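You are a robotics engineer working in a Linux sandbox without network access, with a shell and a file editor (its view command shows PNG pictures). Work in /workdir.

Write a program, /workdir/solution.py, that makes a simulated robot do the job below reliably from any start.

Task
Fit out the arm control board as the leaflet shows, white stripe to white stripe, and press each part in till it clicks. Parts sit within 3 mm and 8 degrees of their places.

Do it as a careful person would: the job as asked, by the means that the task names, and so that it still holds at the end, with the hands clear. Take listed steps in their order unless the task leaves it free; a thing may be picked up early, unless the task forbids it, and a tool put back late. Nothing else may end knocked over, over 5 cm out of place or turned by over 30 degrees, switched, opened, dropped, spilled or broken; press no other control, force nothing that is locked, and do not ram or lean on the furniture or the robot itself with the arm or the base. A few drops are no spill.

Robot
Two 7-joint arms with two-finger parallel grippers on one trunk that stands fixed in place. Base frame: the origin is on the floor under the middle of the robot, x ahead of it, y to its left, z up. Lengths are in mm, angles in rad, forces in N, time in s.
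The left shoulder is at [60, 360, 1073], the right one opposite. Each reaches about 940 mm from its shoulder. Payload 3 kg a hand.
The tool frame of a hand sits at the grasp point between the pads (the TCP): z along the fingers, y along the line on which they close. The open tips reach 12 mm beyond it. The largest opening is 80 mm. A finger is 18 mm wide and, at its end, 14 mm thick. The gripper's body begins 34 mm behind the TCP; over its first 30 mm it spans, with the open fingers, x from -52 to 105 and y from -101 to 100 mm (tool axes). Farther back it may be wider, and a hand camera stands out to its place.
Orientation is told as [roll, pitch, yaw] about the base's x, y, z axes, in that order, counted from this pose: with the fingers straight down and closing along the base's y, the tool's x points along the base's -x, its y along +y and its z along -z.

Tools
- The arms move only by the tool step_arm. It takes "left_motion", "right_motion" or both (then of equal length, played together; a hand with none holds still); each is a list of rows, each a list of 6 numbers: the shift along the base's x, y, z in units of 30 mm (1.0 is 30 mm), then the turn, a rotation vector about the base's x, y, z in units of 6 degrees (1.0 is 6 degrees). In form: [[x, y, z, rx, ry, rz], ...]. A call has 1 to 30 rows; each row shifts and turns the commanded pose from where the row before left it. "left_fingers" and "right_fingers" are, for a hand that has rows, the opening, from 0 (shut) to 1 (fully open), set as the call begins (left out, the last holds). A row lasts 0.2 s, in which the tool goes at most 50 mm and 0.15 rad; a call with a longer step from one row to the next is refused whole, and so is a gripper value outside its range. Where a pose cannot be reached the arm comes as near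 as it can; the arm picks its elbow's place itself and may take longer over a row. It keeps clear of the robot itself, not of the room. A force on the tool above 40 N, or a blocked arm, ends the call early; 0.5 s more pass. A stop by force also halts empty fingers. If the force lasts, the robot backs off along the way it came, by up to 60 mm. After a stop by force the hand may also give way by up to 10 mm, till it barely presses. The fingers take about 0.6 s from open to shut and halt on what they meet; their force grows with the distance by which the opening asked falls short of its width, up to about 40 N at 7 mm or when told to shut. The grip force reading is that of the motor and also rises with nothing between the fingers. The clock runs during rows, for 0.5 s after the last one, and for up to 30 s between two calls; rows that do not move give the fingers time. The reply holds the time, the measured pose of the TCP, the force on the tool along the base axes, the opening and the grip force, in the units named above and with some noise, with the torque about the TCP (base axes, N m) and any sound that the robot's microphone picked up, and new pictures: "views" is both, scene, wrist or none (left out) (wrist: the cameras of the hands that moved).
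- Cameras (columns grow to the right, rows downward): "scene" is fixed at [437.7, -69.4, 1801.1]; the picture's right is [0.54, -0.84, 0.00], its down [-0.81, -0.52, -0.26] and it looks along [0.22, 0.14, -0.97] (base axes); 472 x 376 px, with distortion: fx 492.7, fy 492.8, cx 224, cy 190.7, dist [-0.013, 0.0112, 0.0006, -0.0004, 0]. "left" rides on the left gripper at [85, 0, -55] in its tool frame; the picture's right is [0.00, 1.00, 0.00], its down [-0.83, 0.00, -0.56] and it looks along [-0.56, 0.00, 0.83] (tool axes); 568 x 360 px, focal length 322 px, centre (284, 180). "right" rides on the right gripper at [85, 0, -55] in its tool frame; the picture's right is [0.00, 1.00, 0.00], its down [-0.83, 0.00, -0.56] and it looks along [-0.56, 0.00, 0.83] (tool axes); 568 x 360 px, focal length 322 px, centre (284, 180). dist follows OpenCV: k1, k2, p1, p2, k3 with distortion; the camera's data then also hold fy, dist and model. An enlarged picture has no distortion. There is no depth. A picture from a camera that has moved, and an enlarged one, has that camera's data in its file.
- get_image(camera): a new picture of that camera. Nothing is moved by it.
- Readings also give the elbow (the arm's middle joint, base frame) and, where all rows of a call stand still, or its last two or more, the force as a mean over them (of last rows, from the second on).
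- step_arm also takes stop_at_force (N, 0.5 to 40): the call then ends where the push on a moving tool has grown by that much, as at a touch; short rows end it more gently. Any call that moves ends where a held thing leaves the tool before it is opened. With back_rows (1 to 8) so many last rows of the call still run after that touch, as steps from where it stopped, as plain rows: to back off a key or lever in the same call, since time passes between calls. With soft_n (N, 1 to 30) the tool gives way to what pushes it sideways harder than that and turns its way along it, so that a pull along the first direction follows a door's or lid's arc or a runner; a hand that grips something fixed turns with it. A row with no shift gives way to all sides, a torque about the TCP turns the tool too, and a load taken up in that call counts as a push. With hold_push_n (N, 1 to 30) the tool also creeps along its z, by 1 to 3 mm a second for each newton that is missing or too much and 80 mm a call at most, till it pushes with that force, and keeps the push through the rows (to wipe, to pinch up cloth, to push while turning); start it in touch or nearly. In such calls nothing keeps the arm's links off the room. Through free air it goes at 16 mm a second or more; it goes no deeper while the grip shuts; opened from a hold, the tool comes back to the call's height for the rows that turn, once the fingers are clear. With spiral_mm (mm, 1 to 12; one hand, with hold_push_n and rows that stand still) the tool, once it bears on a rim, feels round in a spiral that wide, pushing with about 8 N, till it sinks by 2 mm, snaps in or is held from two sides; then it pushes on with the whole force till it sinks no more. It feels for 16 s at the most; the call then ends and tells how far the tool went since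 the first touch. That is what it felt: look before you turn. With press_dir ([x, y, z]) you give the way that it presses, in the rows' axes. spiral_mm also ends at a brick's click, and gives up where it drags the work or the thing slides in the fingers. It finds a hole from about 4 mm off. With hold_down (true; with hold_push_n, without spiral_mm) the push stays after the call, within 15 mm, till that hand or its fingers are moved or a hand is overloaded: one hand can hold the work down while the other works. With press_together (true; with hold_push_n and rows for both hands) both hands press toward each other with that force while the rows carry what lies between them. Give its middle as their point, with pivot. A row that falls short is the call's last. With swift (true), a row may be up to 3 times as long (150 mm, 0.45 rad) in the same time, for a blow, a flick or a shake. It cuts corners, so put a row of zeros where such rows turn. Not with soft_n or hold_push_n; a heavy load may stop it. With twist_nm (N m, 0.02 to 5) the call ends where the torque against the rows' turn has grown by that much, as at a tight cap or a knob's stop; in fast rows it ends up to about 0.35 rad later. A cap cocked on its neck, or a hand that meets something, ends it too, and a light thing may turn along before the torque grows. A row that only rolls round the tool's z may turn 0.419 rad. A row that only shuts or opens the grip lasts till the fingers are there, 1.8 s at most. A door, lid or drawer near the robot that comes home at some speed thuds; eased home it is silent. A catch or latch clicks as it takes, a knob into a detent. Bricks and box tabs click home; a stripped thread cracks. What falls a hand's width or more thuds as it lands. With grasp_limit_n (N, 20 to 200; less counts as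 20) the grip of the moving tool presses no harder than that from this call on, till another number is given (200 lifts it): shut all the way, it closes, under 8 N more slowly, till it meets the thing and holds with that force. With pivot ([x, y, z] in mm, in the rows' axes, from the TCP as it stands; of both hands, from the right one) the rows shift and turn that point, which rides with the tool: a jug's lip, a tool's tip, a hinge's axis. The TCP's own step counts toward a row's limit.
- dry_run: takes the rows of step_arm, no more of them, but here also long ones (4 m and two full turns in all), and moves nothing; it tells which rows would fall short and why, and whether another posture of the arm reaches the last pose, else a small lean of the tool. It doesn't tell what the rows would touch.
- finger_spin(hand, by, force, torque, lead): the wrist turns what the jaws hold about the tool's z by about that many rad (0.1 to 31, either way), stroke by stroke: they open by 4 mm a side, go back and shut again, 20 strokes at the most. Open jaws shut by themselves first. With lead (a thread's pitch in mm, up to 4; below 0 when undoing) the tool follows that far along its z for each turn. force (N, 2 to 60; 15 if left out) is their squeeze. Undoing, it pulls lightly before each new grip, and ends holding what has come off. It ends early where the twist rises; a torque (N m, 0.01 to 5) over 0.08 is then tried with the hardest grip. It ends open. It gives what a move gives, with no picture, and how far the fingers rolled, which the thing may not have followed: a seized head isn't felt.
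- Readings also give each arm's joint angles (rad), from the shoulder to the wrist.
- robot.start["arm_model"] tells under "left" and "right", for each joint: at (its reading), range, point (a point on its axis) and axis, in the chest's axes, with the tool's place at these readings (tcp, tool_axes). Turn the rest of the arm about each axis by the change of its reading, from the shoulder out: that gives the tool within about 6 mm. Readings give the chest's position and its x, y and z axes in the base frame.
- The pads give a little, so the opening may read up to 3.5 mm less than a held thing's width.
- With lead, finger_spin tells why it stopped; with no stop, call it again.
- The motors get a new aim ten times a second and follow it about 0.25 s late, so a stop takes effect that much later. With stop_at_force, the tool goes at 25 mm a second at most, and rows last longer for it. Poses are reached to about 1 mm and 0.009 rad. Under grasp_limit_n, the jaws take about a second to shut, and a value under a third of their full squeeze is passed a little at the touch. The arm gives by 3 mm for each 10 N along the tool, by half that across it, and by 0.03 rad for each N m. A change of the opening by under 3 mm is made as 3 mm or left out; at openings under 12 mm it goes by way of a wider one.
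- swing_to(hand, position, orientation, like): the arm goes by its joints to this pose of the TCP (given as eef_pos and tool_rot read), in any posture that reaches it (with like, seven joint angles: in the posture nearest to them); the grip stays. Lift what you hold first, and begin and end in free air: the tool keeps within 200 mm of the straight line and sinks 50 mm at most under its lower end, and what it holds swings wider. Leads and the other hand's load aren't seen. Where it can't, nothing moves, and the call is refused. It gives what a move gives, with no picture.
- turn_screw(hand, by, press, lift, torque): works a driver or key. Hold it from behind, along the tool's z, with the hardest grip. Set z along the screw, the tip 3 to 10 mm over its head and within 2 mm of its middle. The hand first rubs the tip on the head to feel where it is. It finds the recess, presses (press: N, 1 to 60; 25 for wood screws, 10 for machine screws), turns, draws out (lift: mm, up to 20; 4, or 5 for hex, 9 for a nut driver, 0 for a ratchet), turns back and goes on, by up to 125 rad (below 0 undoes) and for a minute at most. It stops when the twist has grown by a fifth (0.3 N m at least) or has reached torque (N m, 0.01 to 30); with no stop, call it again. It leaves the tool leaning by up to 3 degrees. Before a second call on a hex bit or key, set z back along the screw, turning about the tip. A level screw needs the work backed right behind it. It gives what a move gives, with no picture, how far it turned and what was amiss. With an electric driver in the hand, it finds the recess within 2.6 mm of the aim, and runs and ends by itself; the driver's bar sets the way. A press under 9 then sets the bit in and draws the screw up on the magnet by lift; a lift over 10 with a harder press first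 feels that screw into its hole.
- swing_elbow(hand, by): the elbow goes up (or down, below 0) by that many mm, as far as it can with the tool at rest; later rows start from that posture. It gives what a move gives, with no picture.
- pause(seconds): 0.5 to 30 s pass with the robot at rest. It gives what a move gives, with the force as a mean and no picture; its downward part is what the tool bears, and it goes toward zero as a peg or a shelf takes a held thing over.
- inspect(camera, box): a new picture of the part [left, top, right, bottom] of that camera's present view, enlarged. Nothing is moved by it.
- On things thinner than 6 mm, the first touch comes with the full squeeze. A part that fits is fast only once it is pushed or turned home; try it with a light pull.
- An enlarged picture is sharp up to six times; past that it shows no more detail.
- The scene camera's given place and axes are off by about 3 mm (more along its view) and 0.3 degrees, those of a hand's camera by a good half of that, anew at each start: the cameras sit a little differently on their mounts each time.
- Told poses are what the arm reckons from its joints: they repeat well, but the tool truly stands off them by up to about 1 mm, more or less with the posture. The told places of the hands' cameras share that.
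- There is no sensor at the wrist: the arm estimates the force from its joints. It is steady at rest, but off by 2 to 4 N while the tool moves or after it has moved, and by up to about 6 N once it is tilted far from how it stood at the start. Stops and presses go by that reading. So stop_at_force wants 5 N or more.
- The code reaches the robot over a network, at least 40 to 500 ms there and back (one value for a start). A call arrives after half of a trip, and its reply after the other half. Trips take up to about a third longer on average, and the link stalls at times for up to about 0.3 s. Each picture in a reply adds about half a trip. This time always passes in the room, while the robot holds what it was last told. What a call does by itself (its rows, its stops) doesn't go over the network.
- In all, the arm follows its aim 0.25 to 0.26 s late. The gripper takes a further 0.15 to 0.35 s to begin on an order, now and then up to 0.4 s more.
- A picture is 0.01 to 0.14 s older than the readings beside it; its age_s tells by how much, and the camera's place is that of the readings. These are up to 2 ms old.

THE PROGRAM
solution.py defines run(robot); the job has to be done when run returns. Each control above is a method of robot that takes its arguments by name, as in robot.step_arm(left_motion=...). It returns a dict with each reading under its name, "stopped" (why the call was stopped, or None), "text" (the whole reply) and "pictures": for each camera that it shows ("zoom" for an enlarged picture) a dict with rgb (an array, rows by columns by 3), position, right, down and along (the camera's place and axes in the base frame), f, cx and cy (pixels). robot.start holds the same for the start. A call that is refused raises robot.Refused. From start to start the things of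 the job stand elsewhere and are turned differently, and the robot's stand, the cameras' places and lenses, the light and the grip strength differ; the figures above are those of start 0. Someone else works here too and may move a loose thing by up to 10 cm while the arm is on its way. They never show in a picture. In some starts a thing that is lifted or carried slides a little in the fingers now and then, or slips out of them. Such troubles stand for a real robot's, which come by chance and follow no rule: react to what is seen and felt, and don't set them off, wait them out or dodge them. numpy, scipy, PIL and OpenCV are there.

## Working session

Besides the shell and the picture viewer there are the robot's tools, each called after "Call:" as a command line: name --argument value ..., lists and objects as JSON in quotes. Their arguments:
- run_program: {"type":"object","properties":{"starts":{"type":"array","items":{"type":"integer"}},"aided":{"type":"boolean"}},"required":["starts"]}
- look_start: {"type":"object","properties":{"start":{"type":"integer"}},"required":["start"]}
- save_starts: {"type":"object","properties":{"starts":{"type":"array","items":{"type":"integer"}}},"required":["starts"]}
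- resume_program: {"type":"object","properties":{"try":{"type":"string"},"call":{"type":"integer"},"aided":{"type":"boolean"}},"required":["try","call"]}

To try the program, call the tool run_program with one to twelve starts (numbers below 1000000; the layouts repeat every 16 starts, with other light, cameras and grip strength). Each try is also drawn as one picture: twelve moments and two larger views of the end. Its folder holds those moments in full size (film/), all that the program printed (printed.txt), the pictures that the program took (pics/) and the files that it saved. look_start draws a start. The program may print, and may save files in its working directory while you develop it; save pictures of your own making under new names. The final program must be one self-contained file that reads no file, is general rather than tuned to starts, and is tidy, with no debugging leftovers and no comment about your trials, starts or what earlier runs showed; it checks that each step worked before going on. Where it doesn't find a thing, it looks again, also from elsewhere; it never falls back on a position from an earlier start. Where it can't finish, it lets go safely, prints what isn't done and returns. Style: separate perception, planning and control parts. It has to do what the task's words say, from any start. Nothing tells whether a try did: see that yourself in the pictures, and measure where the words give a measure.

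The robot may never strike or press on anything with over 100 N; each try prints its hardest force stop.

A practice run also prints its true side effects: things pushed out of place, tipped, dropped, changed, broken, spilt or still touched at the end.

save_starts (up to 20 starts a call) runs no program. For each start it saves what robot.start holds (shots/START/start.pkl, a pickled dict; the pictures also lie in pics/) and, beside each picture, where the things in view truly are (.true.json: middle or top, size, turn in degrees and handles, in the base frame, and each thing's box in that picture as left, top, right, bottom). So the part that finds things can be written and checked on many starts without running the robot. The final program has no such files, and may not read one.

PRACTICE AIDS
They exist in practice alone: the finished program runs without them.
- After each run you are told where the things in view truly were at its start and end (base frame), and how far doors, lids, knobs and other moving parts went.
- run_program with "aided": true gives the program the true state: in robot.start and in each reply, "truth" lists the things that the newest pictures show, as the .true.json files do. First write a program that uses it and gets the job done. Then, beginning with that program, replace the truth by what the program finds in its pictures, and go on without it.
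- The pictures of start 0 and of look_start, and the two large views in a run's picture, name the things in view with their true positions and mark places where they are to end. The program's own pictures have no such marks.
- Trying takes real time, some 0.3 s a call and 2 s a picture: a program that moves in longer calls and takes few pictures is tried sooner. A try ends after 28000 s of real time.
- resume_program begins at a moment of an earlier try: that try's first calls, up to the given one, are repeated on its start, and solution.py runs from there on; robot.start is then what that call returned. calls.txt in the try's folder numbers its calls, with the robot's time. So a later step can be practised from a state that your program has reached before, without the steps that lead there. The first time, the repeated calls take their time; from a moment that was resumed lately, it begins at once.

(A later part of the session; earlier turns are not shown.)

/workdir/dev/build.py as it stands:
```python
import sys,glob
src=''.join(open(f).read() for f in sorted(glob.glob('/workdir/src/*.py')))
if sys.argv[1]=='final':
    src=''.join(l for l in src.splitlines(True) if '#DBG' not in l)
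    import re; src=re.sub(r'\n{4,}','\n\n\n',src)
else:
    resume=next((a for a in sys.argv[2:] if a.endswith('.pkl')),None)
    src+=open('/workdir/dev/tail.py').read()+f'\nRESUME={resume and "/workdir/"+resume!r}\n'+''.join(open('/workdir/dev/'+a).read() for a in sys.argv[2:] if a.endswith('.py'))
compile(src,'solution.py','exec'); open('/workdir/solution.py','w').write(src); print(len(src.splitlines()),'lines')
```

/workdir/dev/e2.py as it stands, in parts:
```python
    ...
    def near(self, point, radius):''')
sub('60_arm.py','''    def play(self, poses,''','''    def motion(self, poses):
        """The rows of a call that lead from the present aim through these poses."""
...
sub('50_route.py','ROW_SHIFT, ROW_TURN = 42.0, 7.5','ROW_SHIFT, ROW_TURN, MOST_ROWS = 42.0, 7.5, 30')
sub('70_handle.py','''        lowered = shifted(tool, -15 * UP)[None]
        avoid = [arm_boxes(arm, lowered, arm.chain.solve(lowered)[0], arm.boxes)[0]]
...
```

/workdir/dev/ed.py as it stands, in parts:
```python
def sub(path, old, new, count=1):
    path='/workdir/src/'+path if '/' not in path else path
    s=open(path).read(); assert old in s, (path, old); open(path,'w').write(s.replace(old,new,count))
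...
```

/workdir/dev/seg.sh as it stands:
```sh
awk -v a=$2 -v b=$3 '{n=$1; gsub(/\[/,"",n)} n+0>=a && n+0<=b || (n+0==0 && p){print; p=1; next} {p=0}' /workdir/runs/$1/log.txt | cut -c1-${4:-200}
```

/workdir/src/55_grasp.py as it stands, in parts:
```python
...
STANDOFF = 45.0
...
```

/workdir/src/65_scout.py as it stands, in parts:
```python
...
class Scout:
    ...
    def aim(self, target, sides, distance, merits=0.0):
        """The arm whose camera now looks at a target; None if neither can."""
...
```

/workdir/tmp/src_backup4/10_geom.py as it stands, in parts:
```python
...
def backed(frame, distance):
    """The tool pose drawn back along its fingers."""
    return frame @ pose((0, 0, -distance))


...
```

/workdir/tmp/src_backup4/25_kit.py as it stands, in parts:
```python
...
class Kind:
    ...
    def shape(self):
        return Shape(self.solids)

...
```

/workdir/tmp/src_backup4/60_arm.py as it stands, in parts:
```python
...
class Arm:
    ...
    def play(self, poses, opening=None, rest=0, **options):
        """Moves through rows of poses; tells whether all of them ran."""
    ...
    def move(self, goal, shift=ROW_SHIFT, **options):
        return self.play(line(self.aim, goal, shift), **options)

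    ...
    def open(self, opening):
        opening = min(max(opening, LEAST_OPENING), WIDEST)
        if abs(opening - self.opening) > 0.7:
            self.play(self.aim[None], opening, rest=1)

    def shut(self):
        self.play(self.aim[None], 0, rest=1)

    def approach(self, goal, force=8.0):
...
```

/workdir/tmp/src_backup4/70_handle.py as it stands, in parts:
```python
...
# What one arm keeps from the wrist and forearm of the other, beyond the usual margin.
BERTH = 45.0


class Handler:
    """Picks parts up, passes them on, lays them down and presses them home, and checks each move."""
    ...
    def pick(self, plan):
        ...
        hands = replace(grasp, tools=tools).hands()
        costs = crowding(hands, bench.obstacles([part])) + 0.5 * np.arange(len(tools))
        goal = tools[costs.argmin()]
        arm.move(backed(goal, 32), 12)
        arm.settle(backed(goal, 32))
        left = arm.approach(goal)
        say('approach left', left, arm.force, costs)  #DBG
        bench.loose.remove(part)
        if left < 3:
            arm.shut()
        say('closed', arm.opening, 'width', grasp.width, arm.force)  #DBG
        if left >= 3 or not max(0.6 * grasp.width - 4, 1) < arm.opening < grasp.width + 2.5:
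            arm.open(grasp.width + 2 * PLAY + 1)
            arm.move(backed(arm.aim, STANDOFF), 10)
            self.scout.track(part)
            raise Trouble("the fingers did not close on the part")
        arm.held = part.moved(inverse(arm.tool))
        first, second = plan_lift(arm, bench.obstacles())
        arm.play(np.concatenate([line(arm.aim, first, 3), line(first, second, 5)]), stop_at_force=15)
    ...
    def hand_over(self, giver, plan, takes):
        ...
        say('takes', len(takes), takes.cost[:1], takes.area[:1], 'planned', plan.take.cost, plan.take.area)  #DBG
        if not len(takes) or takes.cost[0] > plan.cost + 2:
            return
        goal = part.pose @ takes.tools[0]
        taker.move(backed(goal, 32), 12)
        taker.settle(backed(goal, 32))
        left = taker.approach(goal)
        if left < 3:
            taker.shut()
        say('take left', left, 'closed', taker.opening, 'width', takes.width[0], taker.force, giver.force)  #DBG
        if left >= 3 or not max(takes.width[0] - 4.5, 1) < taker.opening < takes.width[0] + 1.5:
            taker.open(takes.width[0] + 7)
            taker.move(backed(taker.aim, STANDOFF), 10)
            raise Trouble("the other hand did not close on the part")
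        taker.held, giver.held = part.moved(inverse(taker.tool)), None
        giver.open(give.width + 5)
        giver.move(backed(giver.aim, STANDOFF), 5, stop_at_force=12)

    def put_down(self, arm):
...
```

```bash
cd /workdir; for r in 64 50 53; do echo == $r; grep -B6 "fingers did not close" runs/031_start$r/log.txt | cut -c1-190; done; grep -B4 -A2 "40 N" runs/031_start52/log.txt | cut -c1-190
```

```text
== 64
[1267 1827s] short left 6.81 0.19 [ 0.5  0.7 -0.2  1.9  0.4  0.5  1.6] [653.9 166.5 761.8]
[1267 1827s] approach left 6.66 [ 0.  -1.8 -1.6] [0.4 0.9 1.4 1.9 2.4]
[1267 1827s] closed 45.60 width 42.00 [ 0.  -1.8 -1.6]
[1275 1835s] inspect 2 processor  [653.7 164.7 752.2] sc 4051 sup 0.60 like 0.78 riv 0.98  | true processo [ 0.7 -2.3  0.2] tilt 132/131
[1278 1842s] inspect 3 processor  [653.5 165.  752.6] sc 6830 sup 0.65 like 0.80 riv 0.96  | true processo [ 0.5 -2.   0.6] tilt 131/131
[1281 1851s] inspect 4 processor  [653.5 165.3 752.3] sc 8720 sup 0.63 like 0.81 riv 0.96  | true processo [ 0.5 -1.7  0.3] tilt 131/131
processor module at (-40, 78) on the board: the fingers did not close on the part
== 50
[385 556s] confirm 1 motor plug [403.4 264.9 747.4] sc 1739 sup 0.73 like 0.85 riv 0.00 moved [ 0.3 -0.1 -0.6] 1deg | true motor pl [0.4 0.9 0.4] tilt 90/90
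[391 560s]   >> stopped in row 6 (right hand): the force on the tool changed by as much as was asked | 
[391 560s] short right 14.45 0.39 [ 0.7  0.9  0.4  1.6 -0.2  0.5 -0.7] [404.3 266.1 770.8]
[391 560s] approach left 14.66 [-1.6 -1.1  1.2] [0.5 0.9 1.4 1.9 2.4]
[391 560s] closed 25.80 width 22.00 [-1.6 -1.1  1.2]
[399 569s] inspect 2 motor plug [403.1 265.3 747.4] sc 4103 sup 0.79 like 0.92 riv 0.76  | true motor pl [0.1 1.3 0.4] tilt 90/90
motor plug at (54, -42) on the board: the fingers did not close on the part
== 53
[1430 2014s] confirm 1 15 A fuse [591.3  91.1 745.3] sc 632 sup 0.75 like 0.83 riv 0.00 moved [0.8 0.1 0.6] 1deg | true blade fu [1.3 1.1 1.3] tilt 90/90
[1433 2019s] approach left 0.63 [ 1.1  0.1 -0.5] [0.  0.5 1.  1.5 2. ]
[1434 2020s] closed 0.00 width 24.25 [ 1.1  0.1 -0.3]
[1442 2029s] inspect none at [591.1  91.1 745.9]
[1448 2034s] spot False 0.18 [569.   94.3 751.8]
[1454 2040s] inspect 2 15 A fuse [568.7 103.2 745.5] sc 2565 sup 0.75 like 0.90 riv 0.29  | true blade fu [0.7 2.2 1.5] tilt 91/90
15 A fuse at (-12, -84) on the board: the fingers did not close on the part
[1454 2043s] PICK left 15 A fuse [568.7 103.2 745.5] cost 2.20 aside area 30.00 lean 18.00
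[1458 2052s] confirm 1 15 A fuse [569.  102.5 745.5] sc 675 sup 0.77 like 0.93 riv 0.00 moved [ 0.3 -0.8 -0. ] 1deg | true blade fu [1.  1.5 1.5] tilt 91/90
[1460 2056s] approach left 0.86 [ 1.5  2.  -0.9] [0.  0.5 1.  1.5 2. ]
[1461 2057s] closed 0.00 width 22.54 [0.8 2.8 4. ]
[1469 2065s] inspect 2 15 A fuse [568.9  99.3 745.7] sc 2690 sup 0.76 like 0.95 riv 0.31  | true blade fu [0.9 1.3 1.7] tilt 90/90
15 A fuse at (-12, -84) on the board: the fingers did not close on the part
[1654 2452s] approach left 0.74 [ 0.2  0.6 -0.3] [0.1 0.6 1.1 1.7 2.2]
[1655 2453s] closed 29.40 width 30.84 [-1.2  1.2 -1.1]
[1657 2456s] examine 1 arming plu [621.   -0.4 812.8] sc 1054 sup 0.70 like 0.85 riv 0.00 moved [-0.1  1.1 -0.2] 12deg | true arming p [-1.   1.6  0.8] tilt 89/89
[1657 2456s] PUT DOWN left
[1661 2463s]   >> stopped in row 1 (left hand): the force on the tool passed its limit at 40 N (the readings are from after the stop) | 
[1661 2463s] short left 0.67 0.21 [-0.4  0.6  0.5  2.5 -0.4 -0.2 -0.6] [526.3 193.8 771.2]
[1663 2465s] clings 1 arming plu [520.9 205.7 804.7] sc -797 sup 0.16 like 0.00 riv -803.63 moved [0.8 0.3 0.6] 15deg | true arming p [-8.1 18.7 43.7] tilt 97/90
```

```bash
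cd /workdir; dev/seg.sh 031_start64 985 1050 2>/dev/null || bash dev/seg.sh 031_start64 985 1050; cd runs/031_start64/dbg; ls | grep -E "^10[0-4]"; python - <<'E'
import cv2,numpy as np,glob
ims=[cv2.imread(f) for f in sorted(glob.glob('10[0-2]*'))]
W=np.zeros((360*len(ims),1136,3),np.uint8)
for k,i in enumerate(ims): W[360*k:360*k+360,:i.shape[1]]=i[:,:1136]
cv2.imwrite('/workdir/tmp/v.png',W)
E
```

```text
[992 1430s] examine 2 purple ste [709.9  71.4 783.6] sc 2582 sup 0.63 like 0.73 riv 0.00 moved [-0.2  0.   0.3] 0deg | true stepper  [ 0.9 -0.6  0.6] tilt 0/0
[992 1430s] hover off [ 0.2 -0.5  0.5] 0.25
[999 1441s]    push [ 0.2 -0.   1. ] [-1.8  1.4  4.8] 11.8
[1000 1443s]    push [ 0.2 -0.   0.9] [-2.8  2.3 11.2] 11.8
[1001 1445s]   >> None | heard: snap
[1001 1445s]    push [ 0.   0.4 -0.1] [-5.9  3.1 18.7] 11.8
[1002 1447s]    eased [ 0.   0.4 -0.1] [0.5 0.1 0.9]
[1005 1450s] seated 1 purple ste [709.6  72.  774.2] sc 1751 sup 0.75 like 0.86 riv 0.00 moved [-0.   0.1  0.2] 0deg | true stepper  [ 0.6 -1.   0.2] tilt 0/0
[1005 1455s] PICK left red stepper driver [797.2 147.7 750.1] cost 12.34 aside area 30.00 lean 0.00
[1009 1461s] confirm 1 red steppe [797.3 147.4 749.8] sc 2134 sup 0.67 like 0.81 riv 0.00 moved [ 0.1 -0.3 -0.3] 1deg | true stepper  [ 0.3 -0.6 -0.2] tilt 97/97
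[1011 1464s] approach left 0.27 [-1.2  0.6 -0.1] [inf 0.7 1.2 1.7 2.2]
[1012 1468s] closed 20.10 width 23.60 [-0.3  0.4  3.8]
[1014 1471s] examine 1 red steppe [797.4 146.4 793.3] sc 1124 sup 0.70 like 0.81 riv 0.00 moved [ 0.3 -1.1  0.4] 4deg | true stepper  [ 0.4 -0.6  0.3] tilt 93/93
[1014 1471s] PUT DOWN left
[1020 1482s] clings 1 red steppe [ 579.9 -173.9  809.9] sc 2031 sup 0.74 like 0.77 riv 0.74 moved [ 0.1 -5.4  0.5] 1deg | true stepper  [-0.1 -0.9 -0.1] tilt 93/93
[1028 1496s] examine 2 red steppe [582.6   8.9 874.4] sc 3922 sup 0.72 like 0.81 riv 0.00 moved [ 0.6 -2.3 -0.4] 1deg | true stepper  [ 1.6 -1.1 -0.6] tilt 54/54
[1028 1496s] takes 213 [0.3] [77.9] planned 0.28 77.90
[1035 1505s] take left 0.76 closed 13.70 width 14.00 [ 0.8  0.  -0.5] [ 4.1 -3.7 -1.1]
[1037 1508s]   >> stopped in row 4 (left hand): the force on the tool changed by as much as was asked | 
[1037 1508s] short left 40.18 1.00 [-0.1  0.7  0.4  2.1  1.6  1.3  1. ] [560.7  22.6 887. ]
[1038 1509s] PUT DOWN right
[1040 1511s]   >> stopped in row 3 (left hand): the force on the tool passed its limit at 46 N (the readings are from after the stop) | 
[1040 1511s] short left 666.34 140.28 [-0.2  0.7  0.4  2.1  1.6  1.4  1. ] [553.6  45.2 891.2]
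red stepper driver at (14, -2) on the board: the arm was stopped on its way
[1041 1512s] short right 24.73 2.01 [-0.5  1.1  0.9  2.   1.3  0.9 -0.5] [567.7  31.  881.1]
[1041 1512s] PUT DOWN right
[1049 1529s] clings 1 red steppe [ 588.8 -177.6  810.3] sc -753 sup 0.10 like 0.12 riv -949.16 moved [3.2 0.9 1. ] 2deg | true stepper  [ 7.8 -9.6 46.3] tilt 77/97
1005_seated.jpg
1009_confirm.jpg
1014_examine.jpg
1020_clings.jpg
1028_examine.jpg
1049_clings.jpg
```

View /workdir/tmp/v.png

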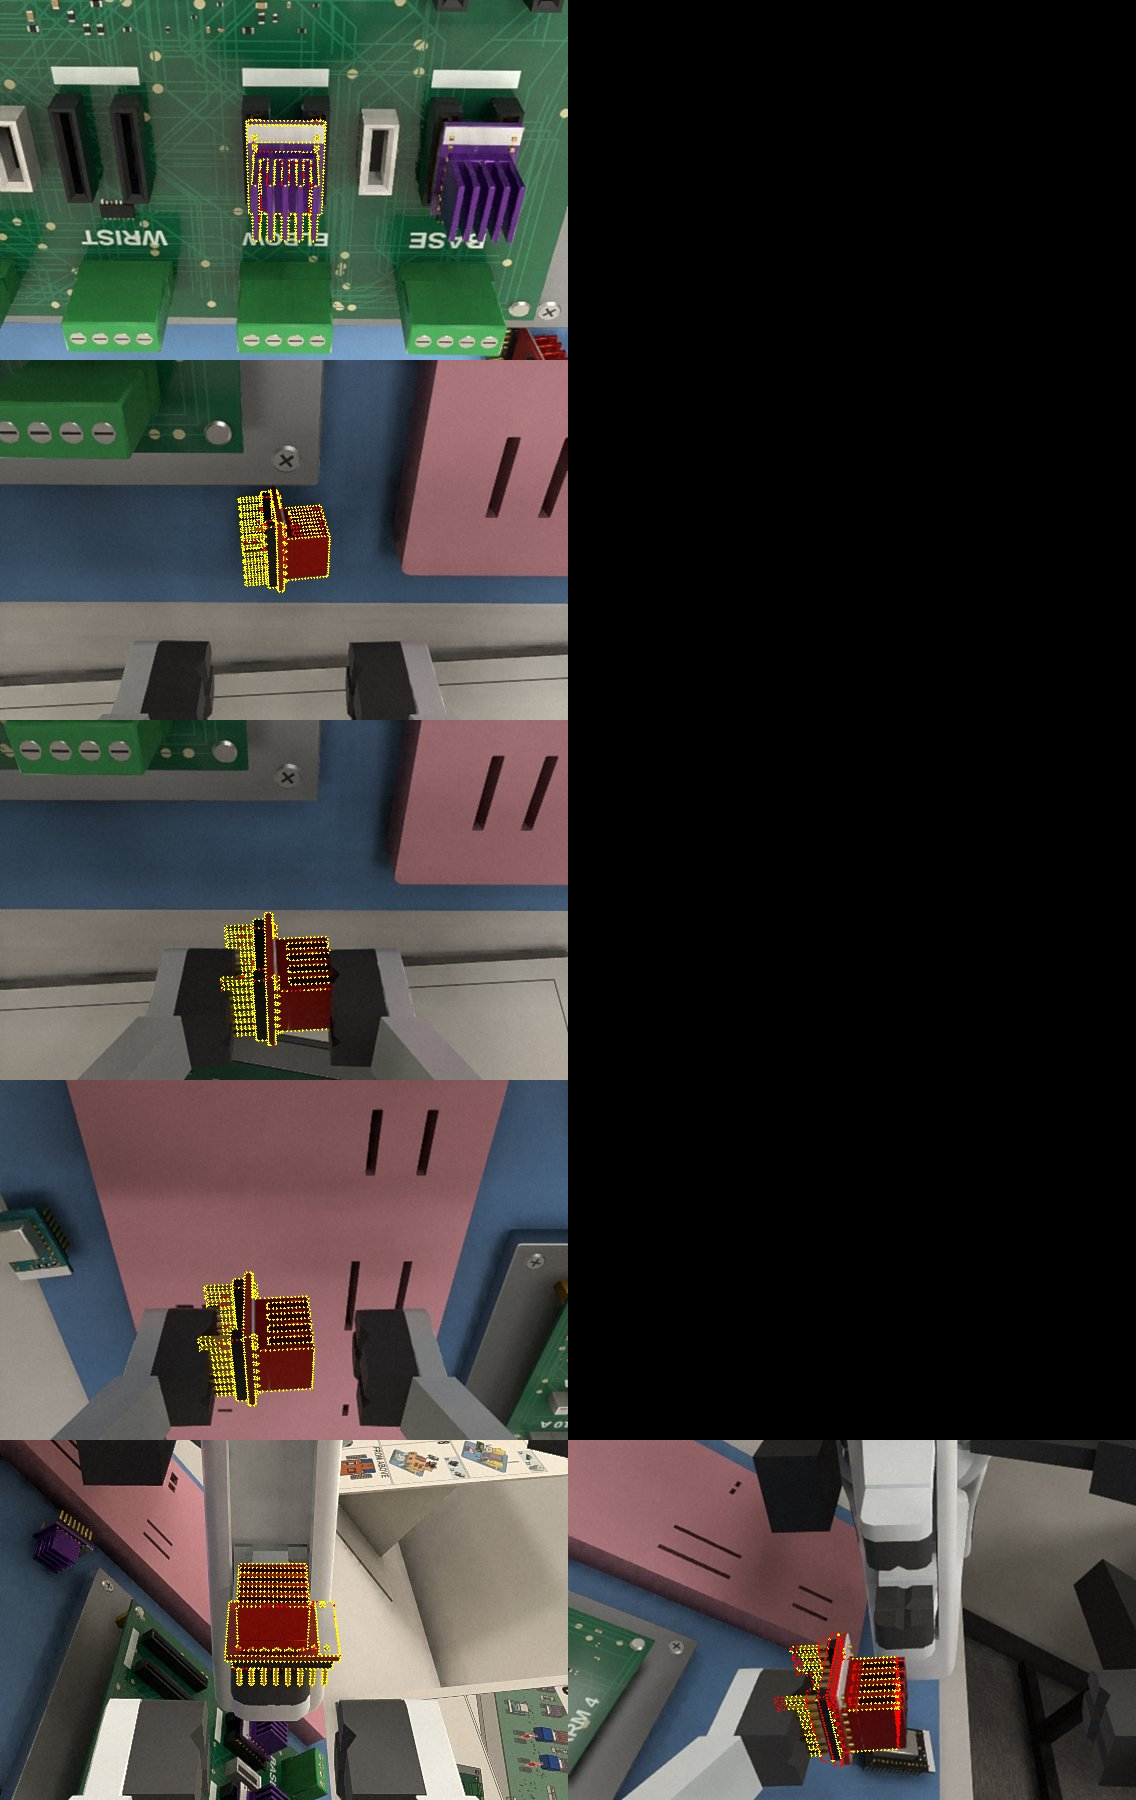

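```bash
cd /workdir/dev; export OPENBLAS_NUM_THREADS=1; python - <<'E'
from ed import *
sub('60_arm.py','''    def shut(self):
        self.play(self.aim[None], 0, rest=1)
''','''    def shut(self, **options):
        self.play(self.aim[None], 0, rest=1, **options)
''')
sub('70_handle.py','''        if left < 3:
            arm.shut()
''','''        if left < 3:
            arm.shut(grasp_limit_n=GENTLE if plan.aside else FIRM)
''')
sub('70_handle.py','''            taker.shut()
''','''            taker.shut(grasp_limit_n=FIRM)
''')
sub('70_handle.py','''        giver.open(give.width + 5)
        giver.move(backed(giver.aim, STANDOFF), 5, stop_at_force=12)
''','''        away = backed(giver.aim, STANDOFF)
        for spare, force in ((5, 12), (12, 20), (19, 35)):
            giver.open(give.width + spare)
            if giver.move(away, 5, stop_at_force=force):
                break
''')
sub('70_handle.py','''BERTH = 45.0
''','''BERTH = 45.0
# Limits of the grip: for a part that is only laid aside, and for one that is to be pressed home.
GENTLE, FIRM = 20, 200
''')
E
cat stop1.py; ls ../runs/031_start64/ck | grep -v v | sort -n | tr '\n' ' ' | cut -c1-900; cd ..; python dev/build.py dev stop1.py runs/031_start64/ck/1005.pkl
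```

```text
_fill=Job.fill
def _f(self,seat):
    r=_fill(self,seat); raise SystemExit
Job.fill=_f; Job.MOVES=6
149.pkl 158.pkl 174.pkl 181.pkl 201.pkl 214.pkl 230.pkl 255.pkl 267.pkl 279.pkl 286.pkl 303.pkl 319.pkl 334.pkl 346.pkl 362.pkl 371.pkl 398.pkl 410.pkl 426.pkl 435.pkl 453.pkl 460.pkl 474.pkl 487.pkl 499.pkl 512.pkl 514.pkl 529.pkl 542.pkl 554.pkl 568.pkl 584.pkl 614.pkl 627.pkl 639.pkl 653.pkl 669.pkl 676.pkl 690.pkl 701.pkl 715.pkl 744.pkl 756.pkl 769.pkl 776.pkl 796.pkl 808.pkl 823.pkl 835.pkl 849.pkl 876.pkl 887.pkl 903.pkl 910.pkl 924.pkl 939.pkl 951.pkl 964.pkl 976.pkl 1005.pkl 1014.pkl 1037.pkl 1040.pkl 1055.pkl 1067.pkl 1079.pkl 1103.pkl 1113.pkl 1121.pkl 1137.pkl 1144.pkl 1158.pkl 1169.pkl 1181.pkl 1194.pkl 1221.pkl 1234.pkl 1239.pkl 1259.pkl 1281.pkl 1293.pkl 1306.pkl 1337.pkl 1347.pkl 1352.pkl 1366.pkl 1379.pkl 1397.pkl 1413.pkl 1429.pkl 1450.pkl 1460.pkl 1473.pkl 1502.pkl 1515.pkl 1528.pkl 1535.pkl 1549.pkl 1565.pkl 1577.pkl 1592.pkl 1608.pkl 1634.pkl 1647.pkl 1659.pkl 1673.p
2584 lines
```

Call:
resume_program --try "031_start64" --call 1005 --aided true

```text
start 64: the program ran to its end; ended at 1708 s after 74 calls; force stops 1, the hardest at 40 N; side effects: none; picture: runs/032_start64/film.png
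truly, at the start (base frame, mm): stepper driver middle [587.0, 150.0, 750.0], turned -78.0 degrees; motor plug middle [506.0, 241.0, 747.0], turned -32.0 degrees; stepper driver middle [474.0, 180.0, 750.0], turned -15.0 degrees; motor plug middle [823.0, 209.0, 747.0], turned -44.0 degrees; stepper driver middle [797.0, 148.0, 750.0], turned 91.0 degrees; motor plug middle [671.0, 308.0, 747.0], turned -6.0 degrees; stepper driver middle [584.0, 332.0, 750.0], turned -111.0 degrees; motor plug middle [482.0, 74.0, 747.0], turned -88.0 degrees; arming plug middle [833.0, -234.0, 747.0], turned -102.0 degrees; blade fuse middle [566.0, 84.0, 744.0], turned -167.0 degrees; blade fuse middle [550.0, -71.0, 744.0], turned 11.0 degrees; plug-in relay middle [507.0, 35.0, 754.0], turned -89.0 degrees; plug-in relay middle [531.0, 135.0, 750.0], turned 137.0 degrees; processor module middle [498.0, -70.0, 750.0], turned -78.0 degrees; network module middle [609.0, -256.0, 750.0], turned 99.0 degrees; cooling fan middle [490.0, 330.0, 762.0], turned 156.0 degrees
truly, at the end (base frame, mm): stepper driver middle [587.0, 150.0, 750.0], turned -78.0 degrees; motor plug middle [749.0, 33.0, 773.0], turned -90.0 degrees; stepper driver middle [709.0, 113.0, 774.0], turned -90.0 degrees; motor plug middle [749.0, -7.0, 773.0], turned -90.0 degrees; stepper driver middle [709.0, 33.0, 774.0], turned -90.0 degrees; motor plug middle [749.0, 73.0, 773.0], turned -90.0 degrees; stepper driver middle [709.0, 73.0, 774.0], turned -90.0 degrees; motor plug middle [749.0, 113.0, 773.0], turned -90.0 degrees; arming plug middle [833.0, -234.0, 747.0], turned -102.0 degrees; blade fuse middle [566.0, 84.0, 744.0], turned -167.0 degrees; blade fuse middle [550.0, -71.0, 744.0], turned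 11.0 degrees; plug-in relay middle [507.0, 35.0, 754.0], turned -89.0 degrees; plug-in relay middle [531.0, 135.0, 750.0], turned 137.0 degrees; processor module middle [498.0, -70.0, 750.0], turned -78.0 degrees; network module middle [609.0, -256.0, 750.0], turned 99.0 degrees; cooling fan middle [490.0, 330.0, 762.0], turned 156.0 degrees
```

```bash
cd /workdir; ls; wc -l src/*; cat runs/032_start64/log.txt | head -80
```

```text
data
dev
pics
runs
shots
solution.py
src
start0
tab.py
tmp
    19 src/00_head.py
   186 src/10_geom.py
    88 src/20_solid.py
   196 src/25_kit.py
    46 src/27_hand.py
   249 src/30_see.py
   308 src/35_recognise.py
    37 src/37_find.py
    67 src/40_bench.py
   113 src/50_route.py
   278 src/55_grasp.py
   176 src/57_plan.py
   210 src/60_arm.py
   142 src/65_scout.py
   250 src/70_handle.py
   109 src/80_job.py
  2474 total
[0 0s] restored /workdir/runs/031_start64/ck/1005.pkl
[0 4s] PICK left red stepper driver [797.2 147.7 750.1] cost 12.34 aside area 30.00 lean 0.00
[4 9s] confirm 1 red steppe [797.4 147.2 749.9] sc 2085 sup 0.66 like 0.80 riv 0.00 moved [ 0.2 -0.4 -0.2] 0deg | true stepper  [ 0.4 -0.8 -0.1] tilt 97/97
[6 12s] approach left 0.88 [-1.   0.5  0. ] [inf 0.7 1.2 1.7 2.2]
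[7 13s] closed 21.70 width 23.60 [-1.1  0.6  0. ]
[9 16s] examine 1 red steppe [797.1 146.1 799.5] sc 1009 sup 0.71 like 0.82 riv 0.74 moved [-0.2 -1.   3.3] 7deg | true stepper  [ 0.1 -0.9 -0.5] tilt 91/91
[9 16s] PUT DOWN left
[13 23s]   >> stopped in row 1 (left hand): the force on the tool passed its limit at 40 N (the readings are from after the stop) | 
[13 23s] short left 1.10 0.06 [ 0.8  1.   0.   1.3 -0.   0.8  0.8] [ 580.9 -167.8  768.8]
[15 26s] clings 1 red steppe [ 584.7 -166.1  812. ] sc -1701 sup 0.05 like 0.06 riv -1744.70 moved [5.5 2.  1. ] 175deg | true stepper  [ 5.7 -0.1 48. ] tilt 88/97
[21 34s] inspect 2 red steppe [ 578.5 -167.4  763.8] sc 3209 sup 0.60 like 0.73 riv 0.75  | true stepper  [-0.5 -1.4 -0.2] tilt 97/97
[21 38s] PICK right red stepper driver [ 578.5 -167.4  763.8] cost 3.21  area 16.29 lean 7.03
[23 44s] swing left [ 0.1  0.2 -0.7  2.1  0.1  0.9 -0.7] [ 519.1  699.5 1009.8]
[24 46s] swung [-0.7  0.1  0.1  2.1 -0.   0.9 -0.6] [ 519.9  700.2 1010.2]
[28 49s] confirm 1 red steppe [ 578.6 -166.5  763.7] sc 1534 sup 0.59 like 0.57 riv 0.00 moved [ 0.1  0.8 -0.1] 0deg | true stepper  [-0.4 -0.5 -0.3] tilt 97/97
[31 53s] approach left 0.82 [ 0.5 -1.5  0.7] [0.  0.5 1.  1.5 2. ]
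[32 54s] closed 22.40 width 23.00 [ 0.6 -1.5  0.7]
[34 58s] examine 1 red steppe [ 577.6 -166.1  810.7] sc 1289 sup 0.54 like 0.58 riv 0.86 moved [-1.5  0.6  0.7] 1deg | true stepper  [-0.4 -0.1 -0.3] tilt 97/97
[34 59s] PASS right 1.29 [585.5  10.3 872.3]
[41 72s] examine 2 red steppe [586.6  12.5 875.3] sc 2492 sup 0.64 like 0.73 riv 0.00 moved [-0.6 -1.   0.4] 0deg | true stepper  [-0.4 -1.5  0.3] tilt 65/65
[41 72s] takes 273 [1.2] [52.7] planned 1.07 58.52
[46 83s] take left 0.60 closed 11.80 width 13.00 [ 5.9 -1.5 -0.8] [-1.4 -2.3  1.9]
[48 88s] INSERT left red stepper driver at (14, -2) on the board
[50 94s] swing right [-1.4  0.2  0.8  2.1 -0.2  0.9 -0.5] [ 519.9 -700.8 1008.8]
[51 96s] swung [-0.7  0.1  0.1  2.1 -0.   0.9 -0.6] [ 520.7 -700.  1010. ]
[57 110s] examine 2 red steppe [710.3  30.8 809.9] sc 2755 sup 0.66 like 0.67 riv 0.00 moved [ 0.7 -0.6  1.1] 0deg | true stepper  [ 0.3 -1.2 -0.1] tilt 0/0
[57 110s] hover off [ 0.6 -1.2 26.9] 0.42
[61 117s] examine 2 red steppe [709.6  31.5 783.1] sc 2580 sup 0.66 like 0.71 riv 0.00 moved [-0.1 -0.2  0. ] 0deg | true stepper  [ 0.6 -0.5  0.1] tilt 0/0
[61 117s] hover off [ 0.  -0.4  0. ] 0.28
[68 129s]    push [0.4 0.2 1. ] [-0.3  0.6  3.9] 11.8
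[69 131s]    push [0.3 0.  0.9] [-2.6  2.3 12.6] 11.8
[70 134s]   >> None | heard: snap
[70 134s]    push [ 0.   0.1 -0.1] [-6.7  2.8 19.9] 11.8
[71 136s]    eased [ 0.   0.1 -0.1] [0.1 0.4 0.7]
[74 140s] seated 1 red steppe [709.6  32.  774.1] sc 1674 sup 0.73 like 0.79 riv 0.00 moved [0.1 0.1 0. ] 1deg | true stepper  [ 0.6 -1.   0.1] tilt 0/0
[74 140s] END calltime 122.95 cpu 17.82 MB 250
```

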